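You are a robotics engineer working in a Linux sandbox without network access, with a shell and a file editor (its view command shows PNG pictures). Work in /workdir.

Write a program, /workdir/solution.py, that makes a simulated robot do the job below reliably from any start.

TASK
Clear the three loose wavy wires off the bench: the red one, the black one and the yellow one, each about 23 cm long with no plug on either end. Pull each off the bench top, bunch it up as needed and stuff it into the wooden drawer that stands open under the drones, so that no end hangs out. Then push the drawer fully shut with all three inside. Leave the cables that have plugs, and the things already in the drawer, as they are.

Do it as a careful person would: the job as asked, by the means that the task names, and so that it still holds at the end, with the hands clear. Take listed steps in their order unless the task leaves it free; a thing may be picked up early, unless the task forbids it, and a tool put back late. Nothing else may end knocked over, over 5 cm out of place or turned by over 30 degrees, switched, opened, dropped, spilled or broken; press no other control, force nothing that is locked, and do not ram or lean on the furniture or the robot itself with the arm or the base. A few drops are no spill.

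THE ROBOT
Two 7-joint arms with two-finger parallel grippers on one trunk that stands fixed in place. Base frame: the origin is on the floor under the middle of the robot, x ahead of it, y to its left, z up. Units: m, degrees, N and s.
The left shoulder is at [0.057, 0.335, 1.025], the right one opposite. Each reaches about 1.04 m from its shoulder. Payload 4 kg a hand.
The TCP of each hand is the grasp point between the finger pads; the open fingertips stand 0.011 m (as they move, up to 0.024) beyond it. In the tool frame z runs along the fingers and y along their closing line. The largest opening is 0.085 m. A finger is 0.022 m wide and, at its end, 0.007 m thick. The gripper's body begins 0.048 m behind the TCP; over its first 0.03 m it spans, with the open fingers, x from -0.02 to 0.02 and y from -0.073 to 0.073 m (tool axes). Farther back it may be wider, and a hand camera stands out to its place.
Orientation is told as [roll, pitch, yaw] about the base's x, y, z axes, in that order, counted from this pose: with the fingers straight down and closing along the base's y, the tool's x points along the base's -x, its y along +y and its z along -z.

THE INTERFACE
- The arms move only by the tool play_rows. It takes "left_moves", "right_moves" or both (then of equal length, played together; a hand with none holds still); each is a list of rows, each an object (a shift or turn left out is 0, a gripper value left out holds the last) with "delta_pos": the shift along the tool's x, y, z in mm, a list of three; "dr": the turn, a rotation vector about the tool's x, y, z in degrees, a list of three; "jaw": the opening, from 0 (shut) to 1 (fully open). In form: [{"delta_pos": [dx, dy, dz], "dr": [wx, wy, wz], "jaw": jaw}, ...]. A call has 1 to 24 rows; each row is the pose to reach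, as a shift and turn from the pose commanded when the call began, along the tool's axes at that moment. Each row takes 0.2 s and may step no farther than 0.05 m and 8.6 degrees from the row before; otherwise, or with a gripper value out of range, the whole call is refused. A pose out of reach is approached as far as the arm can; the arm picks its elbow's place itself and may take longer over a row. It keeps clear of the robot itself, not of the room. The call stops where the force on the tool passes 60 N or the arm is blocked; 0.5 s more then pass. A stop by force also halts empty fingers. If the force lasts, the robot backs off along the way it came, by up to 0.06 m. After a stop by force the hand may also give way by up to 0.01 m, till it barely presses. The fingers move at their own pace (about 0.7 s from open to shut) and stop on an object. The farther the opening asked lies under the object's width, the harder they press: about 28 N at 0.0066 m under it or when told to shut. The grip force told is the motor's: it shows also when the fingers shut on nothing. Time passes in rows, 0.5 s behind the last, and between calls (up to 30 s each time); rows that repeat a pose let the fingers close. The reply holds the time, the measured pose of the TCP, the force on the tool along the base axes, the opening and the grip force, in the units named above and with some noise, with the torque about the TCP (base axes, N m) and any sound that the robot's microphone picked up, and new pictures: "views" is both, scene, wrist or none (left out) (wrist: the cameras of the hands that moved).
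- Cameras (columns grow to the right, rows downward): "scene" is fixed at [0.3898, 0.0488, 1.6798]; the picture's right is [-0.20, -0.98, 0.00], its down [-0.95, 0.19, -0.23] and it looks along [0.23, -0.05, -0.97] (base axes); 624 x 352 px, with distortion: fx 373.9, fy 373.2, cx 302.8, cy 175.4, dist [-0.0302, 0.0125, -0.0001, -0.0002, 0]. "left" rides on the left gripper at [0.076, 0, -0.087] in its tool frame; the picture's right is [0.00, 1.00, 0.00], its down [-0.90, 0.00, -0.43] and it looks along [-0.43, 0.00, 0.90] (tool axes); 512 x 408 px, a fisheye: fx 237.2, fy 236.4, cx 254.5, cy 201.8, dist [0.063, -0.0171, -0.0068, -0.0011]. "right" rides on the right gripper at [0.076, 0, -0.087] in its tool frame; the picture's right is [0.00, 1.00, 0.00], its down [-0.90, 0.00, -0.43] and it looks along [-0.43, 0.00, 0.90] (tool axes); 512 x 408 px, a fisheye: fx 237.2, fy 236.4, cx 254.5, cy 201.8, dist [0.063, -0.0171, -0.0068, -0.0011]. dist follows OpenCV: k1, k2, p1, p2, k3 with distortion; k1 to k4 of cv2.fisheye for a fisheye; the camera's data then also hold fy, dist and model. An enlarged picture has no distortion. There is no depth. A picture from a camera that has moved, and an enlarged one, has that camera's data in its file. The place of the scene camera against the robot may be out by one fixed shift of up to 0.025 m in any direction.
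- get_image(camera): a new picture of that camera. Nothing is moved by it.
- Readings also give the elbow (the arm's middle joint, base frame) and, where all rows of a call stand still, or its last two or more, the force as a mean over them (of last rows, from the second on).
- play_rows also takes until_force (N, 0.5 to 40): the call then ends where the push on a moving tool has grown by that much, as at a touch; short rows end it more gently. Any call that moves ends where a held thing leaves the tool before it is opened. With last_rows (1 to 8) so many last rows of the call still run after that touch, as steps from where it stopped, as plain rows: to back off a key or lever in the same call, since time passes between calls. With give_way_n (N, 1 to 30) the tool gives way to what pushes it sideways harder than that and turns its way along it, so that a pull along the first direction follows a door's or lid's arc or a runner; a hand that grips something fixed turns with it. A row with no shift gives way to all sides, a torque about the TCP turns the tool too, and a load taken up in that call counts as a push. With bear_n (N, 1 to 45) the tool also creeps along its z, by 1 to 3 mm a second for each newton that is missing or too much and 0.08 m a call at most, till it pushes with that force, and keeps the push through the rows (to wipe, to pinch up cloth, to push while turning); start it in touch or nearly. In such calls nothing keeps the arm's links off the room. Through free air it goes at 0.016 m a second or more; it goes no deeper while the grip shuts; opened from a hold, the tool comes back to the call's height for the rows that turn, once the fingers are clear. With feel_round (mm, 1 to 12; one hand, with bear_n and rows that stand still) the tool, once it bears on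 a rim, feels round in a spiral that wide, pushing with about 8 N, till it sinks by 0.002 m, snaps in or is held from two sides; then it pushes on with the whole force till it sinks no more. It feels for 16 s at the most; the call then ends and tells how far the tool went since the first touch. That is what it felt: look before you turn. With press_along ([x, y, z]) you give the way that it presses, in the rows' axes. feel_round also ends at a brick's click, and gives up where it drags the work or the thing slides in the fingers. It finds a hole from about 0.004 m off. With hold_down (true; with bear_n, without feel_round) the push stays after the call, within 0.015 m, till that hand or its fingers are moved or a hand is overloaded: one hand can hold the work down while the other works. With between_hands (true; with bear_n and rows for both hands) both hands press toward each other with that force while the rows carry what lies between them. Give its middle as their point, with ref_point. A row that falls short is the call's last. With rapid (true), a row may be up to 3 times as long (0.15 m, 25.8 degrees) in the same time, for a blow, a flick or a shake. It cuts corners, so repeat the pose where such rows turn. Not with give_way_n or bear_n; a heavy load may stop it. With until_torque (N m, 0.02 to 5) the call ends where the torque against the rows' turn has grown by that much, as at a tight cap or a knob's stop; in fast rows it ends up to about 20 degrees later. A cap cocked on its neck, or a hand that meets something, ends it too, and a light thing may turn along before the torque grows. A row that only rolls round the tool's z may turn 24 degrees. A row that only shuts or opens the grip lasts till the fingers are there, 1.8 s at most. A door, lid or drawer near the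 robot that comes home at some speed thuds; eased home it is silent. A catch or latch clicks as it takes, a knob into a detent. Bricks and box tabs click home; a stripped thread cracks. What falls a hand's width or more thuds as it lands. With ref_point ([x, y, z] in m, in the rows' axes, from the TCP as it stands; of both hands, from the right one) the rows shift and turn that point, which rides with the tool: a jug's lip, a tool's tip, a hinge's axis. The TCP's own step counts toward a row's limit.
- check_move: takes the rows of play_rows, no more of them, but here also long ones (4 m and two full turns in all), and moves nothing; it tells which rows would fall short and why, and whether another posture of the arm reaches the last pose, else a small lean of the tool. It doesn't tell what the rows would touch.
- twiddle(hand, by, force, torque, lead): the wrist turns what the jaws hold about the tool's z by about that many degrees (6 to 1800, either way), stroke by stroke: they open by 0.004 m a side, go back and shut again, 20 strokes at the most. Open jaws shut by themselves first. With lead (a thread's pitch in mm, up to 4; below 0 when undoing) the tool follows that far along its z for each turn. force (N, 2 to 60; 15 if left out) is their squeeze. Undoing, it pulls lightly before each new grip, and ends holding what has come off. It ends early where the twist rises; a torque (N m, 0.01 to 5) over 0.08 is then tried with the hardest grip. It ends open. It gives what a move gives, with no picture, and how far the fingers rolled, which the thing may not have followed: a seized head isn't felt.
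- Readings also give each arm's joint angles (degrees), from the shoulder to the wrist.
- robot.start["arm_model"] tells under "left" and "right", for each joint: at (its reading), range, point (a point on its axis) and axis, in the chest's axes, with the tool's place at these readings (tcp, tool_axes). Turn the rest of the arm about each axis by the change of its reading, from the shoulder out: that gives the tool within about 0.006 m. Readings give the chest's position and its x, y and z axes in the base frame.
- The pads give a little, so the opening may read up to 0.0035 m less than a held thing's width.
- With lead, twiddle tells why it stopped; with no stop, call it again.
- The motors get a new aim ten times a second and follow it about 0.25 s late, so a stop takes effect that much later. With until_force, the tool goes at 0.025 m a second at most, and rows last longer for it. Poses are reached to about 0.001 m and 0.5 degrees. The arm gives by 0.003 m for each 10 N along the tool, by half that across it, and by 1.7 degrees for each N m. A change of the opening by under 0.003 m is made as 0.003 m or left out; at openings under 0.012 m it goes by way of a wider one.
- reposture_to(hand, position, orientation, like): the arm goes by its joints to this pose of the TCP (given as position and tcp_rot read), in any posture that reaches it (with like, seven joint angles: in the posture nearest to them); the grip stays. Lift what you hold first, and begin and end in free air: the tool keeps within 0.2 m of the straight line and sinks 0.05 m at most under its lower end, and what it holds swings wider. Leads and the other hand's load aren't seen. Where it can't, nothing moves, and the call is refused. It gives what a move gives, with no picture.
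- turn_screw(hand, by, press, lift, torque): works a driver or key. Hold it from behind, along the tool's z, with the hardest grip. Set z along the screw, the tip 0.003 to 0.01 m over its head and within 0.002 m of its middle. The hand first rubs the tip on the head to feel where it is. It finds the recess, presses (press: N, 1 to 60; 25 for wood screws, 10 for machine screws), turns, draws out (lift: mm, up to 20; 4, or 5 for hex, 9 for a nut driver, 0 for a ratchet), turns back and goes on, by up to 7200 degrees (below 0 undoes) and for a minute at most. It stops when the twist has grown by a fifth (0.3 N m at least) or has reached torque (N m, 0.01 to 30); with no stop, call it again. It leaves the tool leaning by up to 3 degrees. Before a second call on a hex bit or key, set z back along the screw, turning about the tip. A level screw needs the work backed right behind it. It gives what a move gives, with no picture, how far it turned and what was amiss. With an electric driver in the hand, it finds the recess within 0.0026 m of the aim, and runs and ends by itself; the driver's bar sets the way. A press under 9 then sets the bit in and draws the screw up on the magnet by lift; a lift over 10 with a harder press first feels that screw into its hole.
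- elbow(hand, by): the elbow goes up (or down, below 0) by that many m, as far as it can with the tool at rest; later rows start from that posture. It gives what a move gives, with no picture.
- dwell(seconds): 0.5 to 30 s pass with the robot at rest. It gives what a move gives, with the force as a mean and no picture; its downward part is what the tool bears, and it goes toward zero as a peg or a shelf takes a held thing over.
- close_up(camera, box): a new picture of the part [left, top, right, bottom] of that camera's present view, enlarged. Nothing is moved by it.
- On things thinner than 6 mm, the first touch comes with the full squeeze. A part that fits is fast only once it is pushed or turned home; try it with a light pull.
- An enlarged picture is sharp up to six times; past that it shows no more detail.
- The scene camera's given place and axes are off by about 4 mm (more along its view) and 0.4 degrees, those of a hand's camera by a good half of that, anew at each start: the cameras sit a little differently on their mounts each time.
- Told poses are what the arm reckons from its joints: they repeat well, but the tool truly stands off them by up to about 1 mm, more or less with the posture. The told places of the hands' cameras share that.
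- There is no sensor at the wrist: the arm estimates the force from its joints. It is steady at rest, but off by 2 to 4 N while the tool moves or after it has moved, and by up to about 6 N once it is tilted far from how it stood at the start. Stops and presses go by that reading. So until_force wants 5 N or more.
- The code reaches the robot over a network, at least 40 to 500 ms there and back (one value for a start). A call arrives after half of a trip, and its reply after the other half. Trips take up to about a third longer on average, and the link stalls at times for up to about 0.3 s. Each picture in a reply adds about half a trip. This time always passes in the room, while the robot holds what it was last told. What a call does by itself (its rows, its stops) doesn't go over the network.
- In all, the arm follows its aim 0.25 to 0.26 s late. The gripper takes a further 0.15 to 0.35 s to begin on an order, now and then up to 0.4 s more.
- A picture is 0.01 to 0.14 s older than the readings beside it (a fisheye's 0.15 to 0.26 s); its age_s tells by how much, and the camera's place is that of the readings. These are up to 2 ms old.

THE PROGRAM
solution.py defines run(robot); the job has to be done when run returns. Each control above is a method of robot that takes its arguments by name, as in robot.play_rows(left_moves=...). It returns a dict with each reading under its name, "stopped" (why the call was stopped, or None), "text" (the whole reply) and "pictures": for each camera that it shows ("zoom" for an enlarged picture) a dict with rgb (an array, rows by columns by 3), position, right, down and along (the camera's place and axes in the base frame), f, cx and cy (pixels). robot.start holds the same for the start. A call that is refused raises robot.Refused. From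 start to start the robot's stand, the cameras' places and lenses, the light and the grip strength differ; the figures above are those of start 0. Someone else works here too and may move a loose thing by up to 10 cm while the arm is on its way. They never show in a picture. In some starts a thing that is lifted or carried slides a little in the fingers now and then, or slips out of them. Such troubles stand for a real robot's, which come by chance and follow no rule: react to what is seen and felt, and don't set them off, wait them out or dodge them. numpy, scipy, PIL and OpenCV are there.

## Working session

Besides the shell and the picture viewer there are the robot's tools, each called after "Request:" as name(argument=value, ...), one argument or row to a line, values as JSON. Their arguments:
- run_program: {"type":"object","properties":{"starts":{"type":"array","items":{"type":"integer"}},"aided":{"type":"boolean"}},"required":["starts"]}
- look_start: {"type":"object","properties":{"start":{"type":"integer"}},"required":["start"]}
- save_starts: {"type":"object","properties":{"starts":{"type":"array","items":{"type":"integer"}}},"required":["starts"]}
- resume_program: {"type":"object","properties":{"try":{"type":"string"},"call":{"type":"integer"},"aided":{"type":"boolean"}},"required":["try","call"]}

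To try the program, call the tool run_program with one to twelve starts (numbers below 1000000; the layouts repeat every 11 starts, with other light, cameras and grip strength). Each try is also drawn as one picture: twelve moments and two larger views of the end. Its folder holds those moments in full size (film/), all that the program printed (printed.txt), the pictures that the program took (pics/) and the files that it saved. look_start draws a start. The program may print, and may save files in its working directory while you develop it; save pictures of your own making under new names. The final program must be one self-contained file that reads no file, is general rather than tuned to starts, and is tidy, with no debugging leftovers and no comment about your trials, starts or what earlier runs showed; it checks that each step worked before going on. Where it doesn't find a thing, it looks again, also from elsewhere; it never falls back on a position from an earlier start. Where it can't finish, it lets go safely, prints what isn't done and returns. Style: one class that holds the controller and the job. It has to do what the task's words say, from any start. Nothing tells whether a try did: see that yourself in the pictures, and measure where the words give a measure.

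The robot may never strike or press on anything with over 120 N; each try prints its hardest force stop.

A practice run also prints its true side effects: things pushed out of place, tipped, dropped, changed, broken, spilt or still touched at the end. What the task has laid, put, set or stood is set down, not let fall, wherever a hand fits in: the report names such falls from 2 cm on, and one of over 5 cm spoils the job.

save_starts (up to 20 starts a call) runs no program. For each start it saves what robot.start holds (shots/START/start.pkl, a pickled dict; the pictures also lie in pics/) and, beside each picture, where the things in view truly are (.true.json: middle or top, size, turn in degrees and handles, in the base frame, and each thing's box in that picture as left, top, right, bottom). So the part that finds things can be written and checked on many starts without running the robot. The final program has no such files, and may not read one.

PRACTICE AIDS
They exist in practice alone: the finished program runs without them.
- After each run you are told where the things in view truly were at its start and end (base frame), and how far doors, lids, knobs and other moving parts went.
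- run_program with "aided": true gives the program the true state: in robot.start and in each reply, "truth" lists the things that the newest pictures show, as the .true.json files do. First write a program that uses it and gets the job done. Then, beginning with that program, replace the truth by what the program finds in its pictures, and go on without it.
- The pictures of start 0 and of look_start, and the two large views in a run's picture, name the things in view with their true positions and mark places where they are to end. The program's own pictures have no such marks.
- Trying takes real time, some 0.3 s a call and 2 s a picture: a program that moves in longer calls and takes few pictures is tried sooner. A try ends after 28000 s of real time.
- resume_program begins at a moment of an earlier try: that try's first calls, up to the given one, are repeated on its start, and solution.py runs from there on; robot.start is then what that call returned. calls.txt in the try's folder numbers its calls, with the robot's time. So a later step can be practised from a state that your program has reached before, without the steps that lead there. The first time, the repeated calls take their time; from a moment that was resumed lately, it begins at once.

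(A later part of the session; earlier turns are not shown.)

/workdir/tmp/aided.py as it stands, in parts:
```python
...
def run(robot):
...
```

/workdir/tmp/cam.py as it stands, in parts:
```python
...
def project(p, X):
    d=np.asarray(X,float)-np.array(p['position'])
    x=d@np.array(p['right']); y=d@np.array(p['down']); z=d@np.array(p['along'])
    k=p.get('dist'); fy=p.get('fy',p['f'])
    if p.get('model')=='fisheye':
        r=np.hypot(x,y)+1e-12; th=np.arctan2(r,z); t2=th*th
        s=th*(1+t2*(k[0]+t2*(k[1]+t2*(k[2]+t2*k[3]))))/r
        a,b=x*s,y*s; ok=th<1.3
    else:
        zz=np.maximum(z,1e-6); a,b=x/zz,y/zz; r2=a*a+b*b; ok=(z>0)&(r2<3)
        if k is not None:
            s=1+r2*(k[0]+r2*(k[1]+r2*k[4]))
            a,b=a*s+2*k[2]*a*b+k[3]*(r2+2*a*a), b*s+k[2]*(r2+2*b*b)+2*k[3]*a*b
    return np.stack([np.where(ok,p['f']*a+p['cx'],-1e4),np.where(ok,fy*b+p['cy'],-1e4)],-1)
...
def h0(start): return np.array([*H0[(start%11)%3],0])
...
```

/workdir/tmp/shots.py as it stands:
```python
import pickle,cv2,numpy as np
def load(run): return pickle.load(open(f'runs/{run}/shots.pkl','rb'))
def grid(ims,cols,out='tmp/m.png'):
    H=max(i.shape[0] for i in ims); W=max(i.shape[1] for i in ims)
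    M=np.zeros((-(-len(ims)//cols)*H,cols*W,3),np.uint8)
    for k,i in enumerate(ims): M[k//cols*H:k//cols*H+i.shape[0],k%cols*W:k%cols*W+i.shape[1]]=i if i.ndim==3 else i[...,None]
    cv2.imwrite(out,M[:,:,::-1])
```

```bash
cd /workdir; mkdir -p src; cat > src/a_head.py <<'E'
"""Stow the three loose wires in the open drawer, then push the drawer shut.

The left hand does the work and the looking. Once the drawer is found, all
places are told in its frame: x along its front, y the way it opens, z up.
"""
import itertools
from types import SimpleNamespace

import cv2
import numpy as np
from scipy import ndimage
from scipy.spatial.transform import Rotation

COLOURS = ("red", "black", "yellow")
WIRE_LENGTH = 0.25        # m, measured along the waves
WIRE_RADIUS = 0.002
USUAL_BENCH = 0.75        # m; only aims the first look, the height is then measured

UP = np.array([0.0, 0.0, 1.0])
FINGERS_DOWN = np.diag([-1.0, 1.0, -1.0])
FULL_OPENING = 0.085
PINCH_OPENING = 0.028     # straddles one wire and spares its neighbours
RELEASE_OPENING = 0.02
EMPTY_WIDTH = 0.0005      # shut fingers read less than this with nothing between them
PAD_CORNER = np.array([-0.011, 0.0, 0.0235])    # lowest point of a leaning, shut hand
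CAMERA_PLACE = np.array([0.076, 0.0, -0.087])   # tool axes
CAMERA_LEAN = 25.0        # degrees of tilt at which the hand camera looks straight down
WRIST_LENGTH = 0.31       # from the wrist's centre to the TCP
UPPER_ARM, FOREARM = 0.421, 0.314
REACH = 0.72              # from shoulder to wrist, with the elbow still a little bent
MAP_CELL = 0.005


class Unfinished(Exception):
    """A step failed and the job cannot go on."""


# ---------------------------------------------------------------- geometry

def direction(heading):
    """Level unit vector at a heading in degrees."""
    return np.array([np.cos(np.radians(heading)), np.sin(np.radians(heading)), 0.0])


def heading_of(vector):
    return np.degrees(np.arctan2(vector[1], vector[0]))


def wrapped(degrees):
    return (degrees + 180.0) % 360.0 - 180.0


def hand_axes(heading, tilt):
    """Tool axes with the fingers tilted from the vertical toward a heading, camera on top."""
    ahead, angle = direction(heading), np.radians(tilt)
    z = np.sin(angle) * ahead - np.cos(angle) * UP
    x = np.cos(angle) * ahead + np.sin(angle) * UP
    return np.column_stack([x, np.cross(z, x), z])


def arc_lengths(points):
    return np.r_[0.0, np.cumsum(np.linalg.norm(np.diff(points, axis=0), axis=1))]


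def lattice(xs, ys, z):
    """Points on a level plane, as rows (y) by columns (x) by 3."""
    x, y = np.meshgrid(xs, ys)
    return np.stack([x, y, np.full_like(x, z)], axis=-1)


def gripper_boxes(opening):
    """Boxes round the pads, links and palm, as (low corner, high corner) in tool axes."""
    half = opening / 2
    tip = 0.024 - 0.013 * (opening / FULL_OPENING) ** 3
    knuckle = 0.064 + 0.009 * opening / FULL_OPENING
    one_side = [((-0.011, half, tip - 0.02), (0.011, half + 0.008, tip)),
                ((-0.011, half, tip - 0.045), (0.011, half + 0.02, tip - 0.02)),
                ((-0.02, 0.6 * half, -0.05), (0.02, half + 0.03, tip - 0.045)),
                ((-0.02, 0.3 * half, -0.1), (0.02, knuckle, -0.048))]
    other_side = [((a[0], -b[1], a[2]), (b[0], -a[1], b[2])) for a, b in one_side]
    return one_side + other_side + [((-0.028, -0.03, -0.1), (0.028, 0.03, -0.07))]


def hand_points(opening):
    """Points that outline the gripper, the cameras and the wrist, in tool axes."""
    cameras = [((0.03, -0.022, -0.13), (0.1, 0.022, -0.08)), ((0.03, -0.046, -0.18), (0.08, 0.046, -0.13))]
    points = []
    for low, high in gripper_boxes(opening) + cameras:
        steps = [np.linspace(a, b, 2 + int((b - a) / 0.024)) for a, b in zip(low, high)]
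        points += itertools.product(*steps)
    for z in np.arange(-0.08, -0.36, -0.025):
        radius = 0.038 if z > -0.14 else 0.047 if z > -0.25 else 0.065
        points += [radius * direction(angle) + z * UP for angle in range(0, 360, 30)]
    return np.array(points)


# ---------------------------------------------------------------- pictures

def project(picture, points):
    """Pixels of base-frame points; what is behind the camera lands outside the picture."""
    offset = points - np.asarray(picture["position"])
    x, y, z = (offset @ np.asarray(picture[axis]) for axis in ("right", "down", "along"))
    k = picture["dist"]
    angle = np.arctan2(np.hypot(x, y), z)
    if picture["model"] == "fisheye":
        t = angle ** 2
        scale = angle * (1 + t * (k[0] + t * (k[1] + t * (k[2] + t * k[3])))) / (np.hypot(x, y) + 1e-9)
        a, b = x * scale, y * scale
    else:
        x, y = x / np.maximum(z, 1e-3), y / np.maximum(z, 1e-3)
        t = x * x + y * y
        scale = 1 + t * (k[0] + t * (k[1] + t * k[4]))
        a = x * scale + 2 * k[2] * x * y + k[3] * (t + 2 * x * x)
        b = y * scale + 2 * k[3] * x * y + k[2] * (t + 2 * y * y)
    pixels = np.stack([picture["f"] * a + picture["cx"], picture["fy"] * b + picture["cy"]], axis=-1)
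    return np.where(angle[..., None] < 1.4, pixels, -1000.0).astype(np.float32)


def disc(diameter):
    size = int(diameter) | 1
    return cv2.getStructuringElement(cv2.MORPH_ELLIPSE, (size, size))


def morph(image, operation, kernel):
    if image.dtype == bool:
        return cv2.morphologyEx(image.astype(np.uint8), operation, kernel) > 0
    return cv2.morphologyEx(image, operation, kernel)


def tints(rgb):
    """Redness, yellowness and darkness of a white-balanced picture, as log ratios."""
    red, green, blue = np.moveaxis(np.log(rgb + np.float32(0.04)), -1, 0)
    return red - green, green - blue, -red


def wood_mask(rgb):
    redness, yellowness, _ = tints(rgb)
    return (yellowness > 0.11) & (yellowness < 0.8) & (redness > -0.03) & (redness < 0.36)


def bench_mask(rgb):
    redness, yellowness, darkness = tints(rgb)
    return (np.abs(redness) < 0.1) & (np.abs(yellowness) < 0.11) & (darkness < 0.4)


def read_cells(image, cells, outside=0.0):
    """Interpolated values of an image at (column, row) places."""
    values = ndimage.map_coordinates(np.asarray(image, np.float32), cells.reshape(-1, 2).T[::-1],
                                     order=1, cval=outside)
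    return values.reshape(cells.shape[:-1])


def read_view(view, image, points, outside=0.0):
    """What an image on a top view's grid shows along the lines of sight to these points."""
    scale = (view.eye[2] - view.z) / np.maximum(view.eye[2] - points[..., 2:], 1e-3)
    on_plane = view.eye[:2] + (points[..., :2] - view.eye[:2]) * scale
    return read_cells(image, (on_plane - view.corner) / view.cell, outside)


def sight_points(view, cells, z):
    """The points at height z on the lines of sight through cells of a top view."""
    scale = np.asarray((view.eye[2] - z) / (view.eye[2] - view.z))[..., None]
    level = view.eye[:2] + (view.corner + cells * view.cell - view.eye[:2]) * scale
    return np.concatenate([level, np.broadcast_to(z, level.shape[:-1])[..., None]], axis=-1)


def locate_edge(views, images, axis, sense, near, across):
    """Place and height of a level edge where the images darken toward sense along an axis.

    Each view gives a plane through its eye and the edge; the planes meet in the edge.
    """
    equations = []
    for view, image in zip(views, images):
        places = np.arange(near - 0.07, near + 0.07, 0.001)
        points = np.full((len(places), 60, 3), view.z)
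        points[..., axis] = places[:, None]
        points[..., 1 - axis] = np.linspace(*across, 60)
        values = np.ma.masked_where(read_view(view, view.seen, points) < 0.99, read_view(view, image, points))
        profile = np.ma.median(values, axis=1).filled(np.nan)
        profile[values.count(axis=1) < 8] = np.nan
        fall = np.nan_to_num(-sense * ndimage.gaussian_filter1d(profile, 2.5, order=1))
        if fall.max() > 0.004:
            slope = (places[fall.argmax()] - view.eye[axis]) / (view.eye[2] - view.z)
            equations.append((1.0, slope, view.eye[axis] + slope * view.eye[2]))
    if len(equations) < 3:
        return None
    equations = np.array(equations)
    if np.ptp(equations[:, 1]) < 0.15:
        return None
    edge = np.linalg.lstsq(equations[:, :2], equations[:, 2], rcond=None)[0]
    return edge if np.abs(equations[:, :2] @ edge - equations[:, 2]).max() < 0.004 else None


def wire_evidence(view):
    """Per colour, how much each cell looks like that wire (above 0) or not (below 0).

    Cells where the wire could not be seen are about neutral, so that a trace may cross them.
    """
    ridge = disc(0.011 / view.cell)
    smooth = cv2.GaussianBlur(view.rgb, (0, 0), 0.001 / view.cell)
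    redness, yellowness, darkness = tints(smooth)
    red, yellow, dark = (morph(np.ascontiguousarray(tint), cv2.MORPH_TOPHAT, ridge)
                         for tint in (redness, yellowness, darkness))
    scores = {"red": red - 0.5 * yellow, "yellow": yellow - red - 0.5 * dark, "black": 0.6 * dark - red - yellow}
    covered = ~view.seen | (darkness - dark > 1.0)
    span = int(0.16 / view.cell) | 1
    for colour, score in scores.items():
        thick = morph(score, cv2.MORPH_DILATE, disc(0.005 / view.cell))
        seams = np.maximum(*(morph(thick, cv2.MORPH_OPEN, np.ones(shape, np.uint8))
                             for shape in ((1, span), (span, 1))))
        covered |= seams > 0.15
        scores[colour] = np.maximum(score - 1.5 * np.maximum(seams, 0), 0) * view.seen
    covered |= np.maximum.reduce(list(scores.values())) > 0.15
    covered = morph(covered, cv2.MORPH_DILATE, disc(0.003 / view.cell))
    return {colour: np.maximum(score / (score + 0.09) - 0.5, np.where(covered, -0.12, -0.5)).astype(np.float32)
            for colour, score in scores.items()}


def follow_ridge(evidence, start, angle, step):
    """The smooth path from a cell that gathers the most evidence (a beam search)."""
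    turns = np.array([-0.3, -0.16, -0.06, 0.0, 0.06, 0.16, 0.3])
    cells, angles, totals = start[None], np.array([angle]), np.zeros(1)
    history, best_total, best_count = [], 0.0, 0
    for count in range(1, 76):
        parents = np.repeat(np.arange(len(cells)), len(turns))
        turn = np.tile(turns, len(cells))
        angles = angles[parents] + turn
        cells = cells[parents] + step * np.column_stack([np.cos(angles), np.sin(angles)])
        totals = totals[parents] + read_cells(evidence, cells, -0.5) - 2.5 * turn ** 2
        order = np.argsort(-totals)
        states = np.round(np.column_stack([cells / (0.4 * step), angles / 0.12])[order]) @ [1, 1e4, 1e8]
        keep = order[np.sort(np.unique(states, return_index=True)[1])[:150]]
        cells, angles, totals = cells[keep], angles[keep], totals[keep]
        history.append((cells, parents[keep]))
        if totals[0] > best_total:
            best_total, best_count = totals[0], count
        elif totals[0] < best_total - 3.0:
            break
    path, index = [], 0
    for cells, parents in reversed(history[:best_count]):
        path.append(cells[index])
        index = parents[index]
    return path[::-1]


def trace_curves(view, colour, allowed):
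    """The long thin curves of a colour in a top view, each as an array of cells."""
    evidence = np.where(allowed, view.evidence[colour], np.minimum(view.evidence[colour], -0.2))
    step = 0.004 / view.cell
    angles = np.linspace(0, np.pi, 24, endpoint=False)
    spokes = np.linspace(-2, 2, 9)[:, None, None] * step * np.column_stack([np.cos(angles), np.sin(angles)])
    seeds = morph(evidence, cv2.MORPH_DILATE, disc(4 * step))
    seeds = np.argwhere((evidence == seeds) & (evidence > 0.1))[:, ::-1].astype(float)
    straightness = read_cells(evidence, seeds[:, None, None] + spokes, -0.5).mean(axis=1)
    curves = []
    for index in np.argsort(-straightness.max(axis=1))[:80]:
        seed, angle = seeds[index], angles[straightness[index].argmax()]
        if straightness[index].max() < 0.05 or read_cells(evidence, seed) < 0:
            continue
        curve = np.array(follow_ridge(evidence, seed, angle + np.pi, step)[::-1] + [seed]
                         + follow_ridge(evidence, seed, angle, step))
        if (read_cells(evidence, curve) > 0).sum() >= 12:
            curves.append(curve)
        cv2.polylines(evidence, [np.round(curve).astype(np.int32)], False, -0.5, int(2.5 * step))
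    return curves


def curve_heights(curve, view, others, colour, heights):
    """Heights along a traced curve at which the other views show it too (a smooth best path)."""
    points = sight_points(view, curve[:, None], heights[None, :])
    support = np.mean([read_view(other, other.evidence[colour], points, -0.12) for other in others], axis=0)
    climb = np.abs(heights[:, None] - heights[None, :]) / 0.004
    price = 0.03 * climb + 0.05 * climb ** 2
    totals, choices = support[0], []
    for row in support[1:]:
        options = totals[None, :] - price
        choices.append(options.argmax(axis=1))
        totals = options.max(axis=1) + row
    path = [totals.argmax()]
    for choice in reversed(choices):
        path.append(choice[path[-1]])
    path = path[::-1]
    return ndimage.gaussian_filter1d(heights[path], 1.5, mode="nearest"), support[np.arange(len(path)), path]


def bare_ends(view, curve, colour):
    """For both ends of a curve: does it just stop there, with no plug and nothing else at it?"""
    channel = view.rgb[..., {"black": 0, "red": 1, "yellow": 2}[colour]]
    patch = (np.argwhere(disc(25)) - 12) * 0.001 / view.cell
    values = read_cells(channel, curve[:, None] + patch)
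    bulk = 1 - values.mean(axis=1) / (np.percentile(values, 80, axis=1) + 1e-3)
    in_sight = read_cells(view.seen, curve[:, None] + patch).min(axis=1) > 0.5
    return [bool(in_sight[end] and bulk[end] < 0.9 * np.median(bulk)) for end in (0, -1)]

E
cat > src/b_see.py <<'E'
    # ------------------------------------------------------------ seeing

    def top_view(self, picture, centre, half_size, cell):
        """A picture, white-balanced and redrawn on the level plane through centre."""
        rgb = np.asarray(picture["rgb"], np.float32)
        seen = np.ones(rgb.shape[:2], np.uint8)
        if picture["model"] == "fisheye":
            rows, columns = np.indices(seen.shape)
            seen[np.hypot(columns - picture["cx"], rows - picture["cy"]) > 1.16 * picture["f"]] = 0
            place, axes = self.pose()
            for low, high in gripper_boxes(self.opening()):
                corners = np.array(list(itertools.product(*zip(low, high)))) @ axes.T + place
                outline = cv2.convexHull(project(picture, self.to_base(corners)).astype(np.int32))
                cv2.fillConvexPoly(seen, outline, 0)
            seen = cv2.erode(seen, disc(9))
        paleness = rgb.min(axis=2)
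        white = np.median(rgb[paleness >= np.percentile(paleness, 92)], axis=0)
        xs, ys = (np.arange(centre[i] - half_size[i], centre[i] + half_size[i], cell) for i in (0, 1))
        pixels = project(picture, self.to_base(lattice(xs, ys, centre[2])))
        flat = cv2.remap(rgb / white, pixels, None, cv2.INTER_LINEAR, borderMode=cv2.BORDER_REPLICATE)
        return SimpleNamespace(rgb=flat, seen=cv2.remap(seen, pixels, None, cv2.INTER_NEAREST) > 0,
                               eye=self.from_base(picture["position"]), z=centre[2],
                               corner=np.array([xs[0], ys[0]]), cell=cell)

    def spot_drawer(self, picture):
        """Set the work frame on the drawer in a scene picture; give its half size, or None."""
        self.origin, self.axes = np.zeros(3), np.eye(3)
        view = self.top_view(picture, np.array([0.65, 0.0, USUAL_BENCH]), (0.6, 0.8), 0.003)
        smooth = cv2.GaussianBlur(view.rgb, (0, 0), 1.0)
        wood = wood_mask(smooth) & (smooth[..., 1] > 0.45) & view.seen
        wood = morph(morph(wood, cv2.MORPH_CLOSE, disc(3)), cv2.MORPH_OPEN, disc(9))
        labels, count = ndimage.label(wood)
        if not count:
            return None
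        cells = np.argwhere(labels == 1 + np.bincount(labels.ravel())[1:].argmax())[:, ::-1]
        centre, size, turn = cv2.minAreaRect((view.corner + cells * view.cell).astype(np.float32))
        if min(size) < 0.12:
            return None
        centre = np.array([*centre, 0.0])
        outward = direction(turn + (90 if size[0] > size[1] else 0))
        outward *= -np.sign(outward @ centre)
        self.origin, self.axes = centre, np.column_stack([np.cross(outward, UP), outward, UP])
        return np.array([max(size), min(size)]) / 2

    def measure_drawer(self, views, half):
        """The drawer's walls, rim, front and floor and the bench's edge and height, or None."""
        lengthwise, crosswise = (-0.7 * half[0], 0.7 * half[0]), (-0.7 * half[1], 0.5 * half[1])
        light = [view.rgb[..., 1] for view in views]
        woodiness = [2 * (view.rgb[..., 1] - view.rgb[..., 2]) for view in views]
        shade = [1 - view.rgb[..., 2] for view in views]
        back = locate_edge(views, shade, 1, -1, -half[1], lengthwise)
        front = locate_edge(views, woodiness, 1, 1, half[1], lengthwise)
        sides = [locate_edge(views, light, 0, sense, sense * half[0], crosswise) for sense in (-1, 1)]
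        if any(edge is None for edge in (back, front, *sides)):
            return None
        rim = np.mean([side[1] for side in sides])
        grains = [cv2.GaussianBlur(image, (0, 0), 1) - cv2.GaussianBlur(image, (0, 0), 8) for image in light]
        xs, ys = np.linspace(*lengthwise, 90), np.linspace(*crosswise, 90)

        def mismatch(z):
            shown = np.array([read_view(view, grain, lattice(xs, ys, z)) for view, grain in zip(views, grains)])
            return np.minimum(shown.std(axis=0), 0.05).mean()

        floor = min(np.arange(rim - 0.2, rim - 0.02, 0.002), key=mismatch)
        return SimpleNamespace(left=sides[0][0], right=sides[1][0], back=back[0], front=front[0],
                               bench=back[1], front_top=front[1], rim=rim, floor=floor)

    def note_bench(self, view):
        """Add to the tally of where the bare bench top has been seen."""
        points = lattice(self.map_xs, self.map_ys, self.drawer.bench)
        bare = morph(bench_mask(view.rgb), cv2.MORPH_CLOSE, disc(0.015 / view.cell))
        seen = read_view(view, view.seen, points) > 0.99
        self.bench_votes += seen * (read_view(view, bare, points) - 0.5)

    def map_obstacles(self, views):
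        """Heights of what lies in the drawer or hangs over it, from outlines in several views."""
        drawer = self.drawer
        strange, in_opening = [], []
        for view in views:
            cells = np.stack(np.indices(view.seen.shape)[::-1], axis=-1)
            opening = self.in_drawer(sight_points(view, cells, drawer.rim), 0.02) & view.seen
            other = morph(~wood_mask(view.rgb), cv2.MORPH_CLOSE, disc(0.01 / view.cell))
            strange.append(morph(other & opening, cv2.MORPH_OPEN, disc(0.008 / view.cell)))
            in_opening.append(opening)
        heights = np.zeros((len(self.map_ys), len(self.map_xs)))
        levels = [(drawer.floor + 0.015, drawer.floor + 0.035)]
        levels += [(z, z + 0.02) for z in np.arange(drawer.bench + 0.06, drawer.bench + 0.2, 0.01)]
        for z, top in levels:
            points = lattice(self.map_xs, self.map_ys, z)
            witnesses = sum(read_view(view, mask, points) > 0.5 for view, mask in zip(views, in_opening))
            hits = sum(read_view(view, mask, points) > 0.5 for view, mask in zip(views, strange))
            heights[(witnesses >= 2) & (hits == witnesses)] = top
        return heights

    def in_drawer(self, points, margin):
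        """Which points lie over the open part of the drawer, this far from its outer edges."""
        drawer, x, y = self.drawer, points[..., 0], points[..., 1]
        return ((x > drawer.left + margin) & (x < drawer.right - margin)
                & (y > drawer.back + margin) & (y < drawer.front - 0.02 - margin))

    def height_map(self):
        """The height of what the hand must keep above, cell by cell."""
        drawer = self.drawer
        points = lattice(self.map_xs, self.map_ys, 0.0)
        bare = morph(self.bench_votes > 0, cv2.MORPH_OPEN, disc(3)) & ~self.in_drawer(points, -0.02)
        heights = np.where(points[..., 1] > drawer.back, drawer.rim, drawer.bench + 0.2)
        heights[np.abs(points[..., 1] - drawer.front + 0.01) < 0.015] = drawer.front_top
        heights[ndimage.binary_fill_holes(bare)] = drawer.bench + 0.05
        heights[bare] = drawer.bench
        heights[self.in_drawer(points, 0.012)] = drawer.floor
        return ndimage.maximum_filter(np.maximum(heights, self.obstacles), size=3)

    def search_area(self, view):
        """The cells of a view where a loose wire may show: bare bench, drawer and its surround."""
        bare = morph(bench_mask(view.rgb), cv2.MORPH_CLOSE, disc(0.021 / view.cell))
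        rows = view.corner[1] + view.cell * np.arange(len(bare))
        return bare | (rows > self.drawer.back)[:, None]

    def wires_in(self, views, colour):
        """The loose wire of a colour as three or more views show it, or None."""
        drawer = self.drawer
        heights = np.arange(drawer.floor - 0.01, drawer.bench + 0.05, 0.002)
        found = []
        for view in views:
            others = [other for other in views if other is not view]
            for curve in trace_curves(view, colour, view.area):
                z, support = curve_heights(curve, view, others, colour, heights)
                points = sight_points(view, curve, z)
                spacing = np.gradient(arc_lengths(points))
                visible = (read_cells(view.evidence[colour], curve) > 0) & (support > 0)
                ends = bare_ends(view, curve, colour)
                sunk = (self.in_drawer(points, 0.0) & (z < drawer.bench - 0.02) & visible).sum() >= 6
                seen_length = spacing[visible].sum()
                if seen_length > 0.4 * WIRE_LENGTH and (sunk or any(ends)):
                    merit = seen_length + 0.01 * sum(ends) - 2 * max(spacing.sum() - 1.1 * WIRE_LENGTH, 0)
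                    found.append(SimpleNamespace(colour=colour, points=points, visible=visible, ends=ends,
                                                 length=spacing.sum(), merit=merit))
        return max(found, key=lambda wire: wire.merit, default=None)

E
cat > tmp/offl.py <<'E'
import sys,glob,time,pickle,json; sys.path.insert(0,'tmp')
import shots as S
from cam import U,V,h0
exec(open('src/a_head.py').read()+'class J:\n'+open('src/b_see.py').read())
np.set_printoptions(precision=3,suppress=True,linewidth=200)
class O(J):
    def to_base(s,p): return p@s.axes.T+s.origin
    def from_base(s,p): return (np.asarray(p)-s.origin)@s.axes
    def pose(s):
        p=s.pic; A=np.column_stack([p['right'],p['down'],p['along']]); C=np.column_stack([[0,1,0],[-0.9035,0,-0.4286],[-0.4286,0,0.9035]])
        R=A@C.T; return s.from_base(np.array(p['position'])-R@CAMERA_PLACE), s.axes.T@R
    def opening(s): return getattr(s,'op',0.085)
    def tv(s,p,*a): s.pic=p; return s.top_view(p,*a)
def uv(j,p,o):
    b=j.to_base(np.asarray(p,float))-o; return np.stack([b@U,b@V,b[...,2]],-1)
def show(v): return (np.clip(v.rgb*220,0,255)*np.where(v.seen,1,0.5)[...,None]+np.where(v.seen[...,None],0,[0,0,60])).astype(np.uint8)
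E
cat > tmp/t1.py <<'E'
exec(open('tmp/offl.py').read())
rows=[]
for d in sorted(glob.glob('shots/*'),key=lambda x:int(x[6:])):
    i=int(d[6:]); j=O(); h=j.spot_drawer(pickle.load(open(d+'/start.pkl','rb'))['pictures']['scene'])
    if h is None: print(i,None); continue
    rows.append([i,*uv(j,np.zeros(3),h0(i))[:2],*h,heading_of(j.axes[:,1])])
rows=np.array(rows); m=np.median(rows,0); print(m,rows.std(0))
print(rows[(np.abs(rows-m)[:,1:]>[0.025,0.025,0.02,0.02,1.0]).any(1)])
E
python3 tmp/t1.py
```

```text
[109.5    -0.035   0.094   0.215   0.137 135.   ] [81.853  0.015  0.012  0.014  0.012  1.233]
[[  0.     -0.055   0.117   0.23    0.159 135.   ]
 [  2.     -0.035   0.098   0.22    0.162 126.646]
 [  3.     -0.014   0.09    0.201   0.127 133.746]
 [  7.     -0.038   0.088   0.226   0.13  136.637]
 [ 10.     -0.034   0.122   0.216   0.163 134.119]
 [ 12.     -0.044   0.123   0.229   0.161 135.   ]
 [ 16.     -0.046   0.092   0.222   0.136 133.815]
 [ 19.     -0.063   0.099   0.244   0.149 133.995]
 [101.     -0.025   0.1     0.214   0.133 136.888]
 [103.     -0.069   0.112   0.261   0.168 135.   ]
 [106.     -0.072   0.09    0.245   0.141 135.   ]
 [107.     -0.025   0.124   0.216   0.16  135.   ]
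 [111.     -0.021   0.087   0.208   0.133 133.798]
 [113.     -0.028   0.121   0.209   0.163 134.644]
 [114.     -0.011   0.086   0.192   0.126 136.273]
 [117.     -0.035   0.078   0.213   0.13  133.683]
 [118.     -0.064   0.094   0.244   0.141 135.   ]
 [119.     -0.017   0.08    0.192   0.128 135.   ]
 [201.     -0.047   0.117   0.225   0.161 135.   ]
 [202.     -0.034   0.113   0.216   0.162 136.364]
 [205.     -0.023   0.094   0.195   0.128 135.   ]
 [206.     -0.047   0.116   0.225   0.16  135.   ]
 [207.     -0.066   0.089   0.246   0.137 135.   ]
 [217.     -0.022   0.115   0.211   0.163 135.   ]
 [218.     -0.048   0.092   0.22    0.139 133.958]
 [219.     -0.045   0.101   0.222   0.143 133.264]]
```

```bash
cd /workdir; python3 - <<'E'
s=open('src/b_see.py').read()
old=s[s.index("        cells = np.argwhere(labels == 1"):s.index("    def measure_drawer")]
new='''        blob = labels == 1 + np.bincount(labels.ravel())[1:].argmax()
        places = lattice(*(view.corner[i] + view.cell * np.arange(blob.shape[1 - i]) for i in (0, 1)), 0.0)[blob]
        turn = edge_heading(smooth[..., 1], morph(blob, cv2.MORPH_DILATE, disc(0.14 / view.cell))
                            & morph(view.seen, cv2.MORPH_ERODE, disc(9)))
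        outward = min(direction(turn), direction(turn + 90), key=lambda way: np.ptp(places @ way))
        outward *= -np.sign(outward @ places.mean(axis=0))
        axes = np.column_stack([np.cross(outward, UP), outward, UP])
        low, high = (places @ axes).min(axis=0), (places @ axes).max(axis=0)
        if (high - low)[1] < 0.12:
            return None
        self.origin, self.axes = axes @ (low + high) / 2, axes
        return (high - low)[:2] / 2

'''
s=s.replace(old,new); open('src/b_see.py','w').write(s)
s=open('src/a_head.py').read()
s=s.replace('''def locate_edge(''','''def edge_heading(image, region):
    """The heading, up to quarter turns, along which most edges in a region run."""
    dx, dy = (ndimage.gaussian_filter(image, 1.5, order=order)[region] for order in ((0, 1), (1, 0)))
    votes = np.histogram(np.degrees(np.arctan2(dy, dx)) % 90, bins=900, range=(0, 90), weights=np.hypot(dx, dy))[0]
    return 0.05 + 0.1 * ndimage.gaussian_filter1d(votes, 20, mode="wrap").argmax()


def locate_edge(''')
s=s.replace("np.arange(near - 0.07, near + 0.07, 0.001)","near + np.sign(near) * 0.045 + np.arange(-0.1, 0.1, 0.001)")
open('src/a_head.py','w').write(s)
E
sed -i 's/0.025,0.025,0.02,0.02,1.0/0.04,0.04,0.04,0.04,0.8/' tmp/t1.py; python3 tmp/t1.py
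cat > tmp/t2.py <<'E'
exec(open('tmp/offl.py').read())
def setup(s,run=None):
    o,sh=S.load(run or f'005_start{s}'); j=O()
    half=j.spot_drawer(pickle.load(open(f'shots/{s}/start.pkl','rb'))['pictures']['scene'])
    views=[j.tv(x[1],np.array([0,0,USUAL_BENCH]),(0.7,0.4),0.0015) for x in sh if x[0]=='survey']
    j.drawer=d=j.measure_drawer(views,half)
    j.map_xs,j.map_ys=np.arange(-0.9,0.9,MAP_CELL),np.arange(-0.5,0.6,MAP_CELL)
    j.bench_votes=np.zeros((len(j.map_ys),len(j.map_xs)))
    for v in views: j.note_bench(v)
    j.obstacles=j.map_obstacles(views)
    return j,o,sh,views
if __name__=='__main__':
  ims=[]
  for s in (12,13,14,15):
    t=time.time(); j,o,sh,views=setup(s); d=j.drawer
    print(s,uv(j,[d.left,0,d.rim],o),uv(j,[d.right,0,d.floor],o),uv(j,[0,d.back,d.bench],o),uv(j,[0,d.front,d.front_top],o),round(time.time()-t,1))
    H=j.height_map()[20:180,40:320]
    ims+=[cv2.resize(show(views[s-12]),(840,480)),cv2.resize(cv2.applyColorMap(np.clip((H-0.62)/0.36*255,0,255).astype(np.uint8),cv2.COLORMAP_TURBO)[:,:,::-1],(840,480),interpolation=0)]
  S.grid([cv2.resize(i,None,fx=.8,fy=.8) for i in ims],2)
E
python3 tmp/t2.py
```

```text
[109.5    -0.034   0.094   0.215   0.138 135.4  ] [81.853  0.015  0.012  0.014  0.011  0.337]
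[[103.     -0.068   0.114   0.261   0.168 135.45 ]
 [116.     -0.034   0.096   0.213   0.134 134.45 ]]Traceback (most recent call last):
  File "/workdir/tmp/t2.py", line 15, in <module>
    t=time.time(); j,o,sh,views=setup(s); d=j.drawer
                                ~~~~~^^^
  File "/workdir/tmp/t2.py", line 9, in setup
    for v in views: j.note_bench(v)
                    ~~~~~~~~~~~~^^^
  File "<string>", line 375, in note_bench
AttributeError: 'NoneType' object has no attribute 'bench'
```

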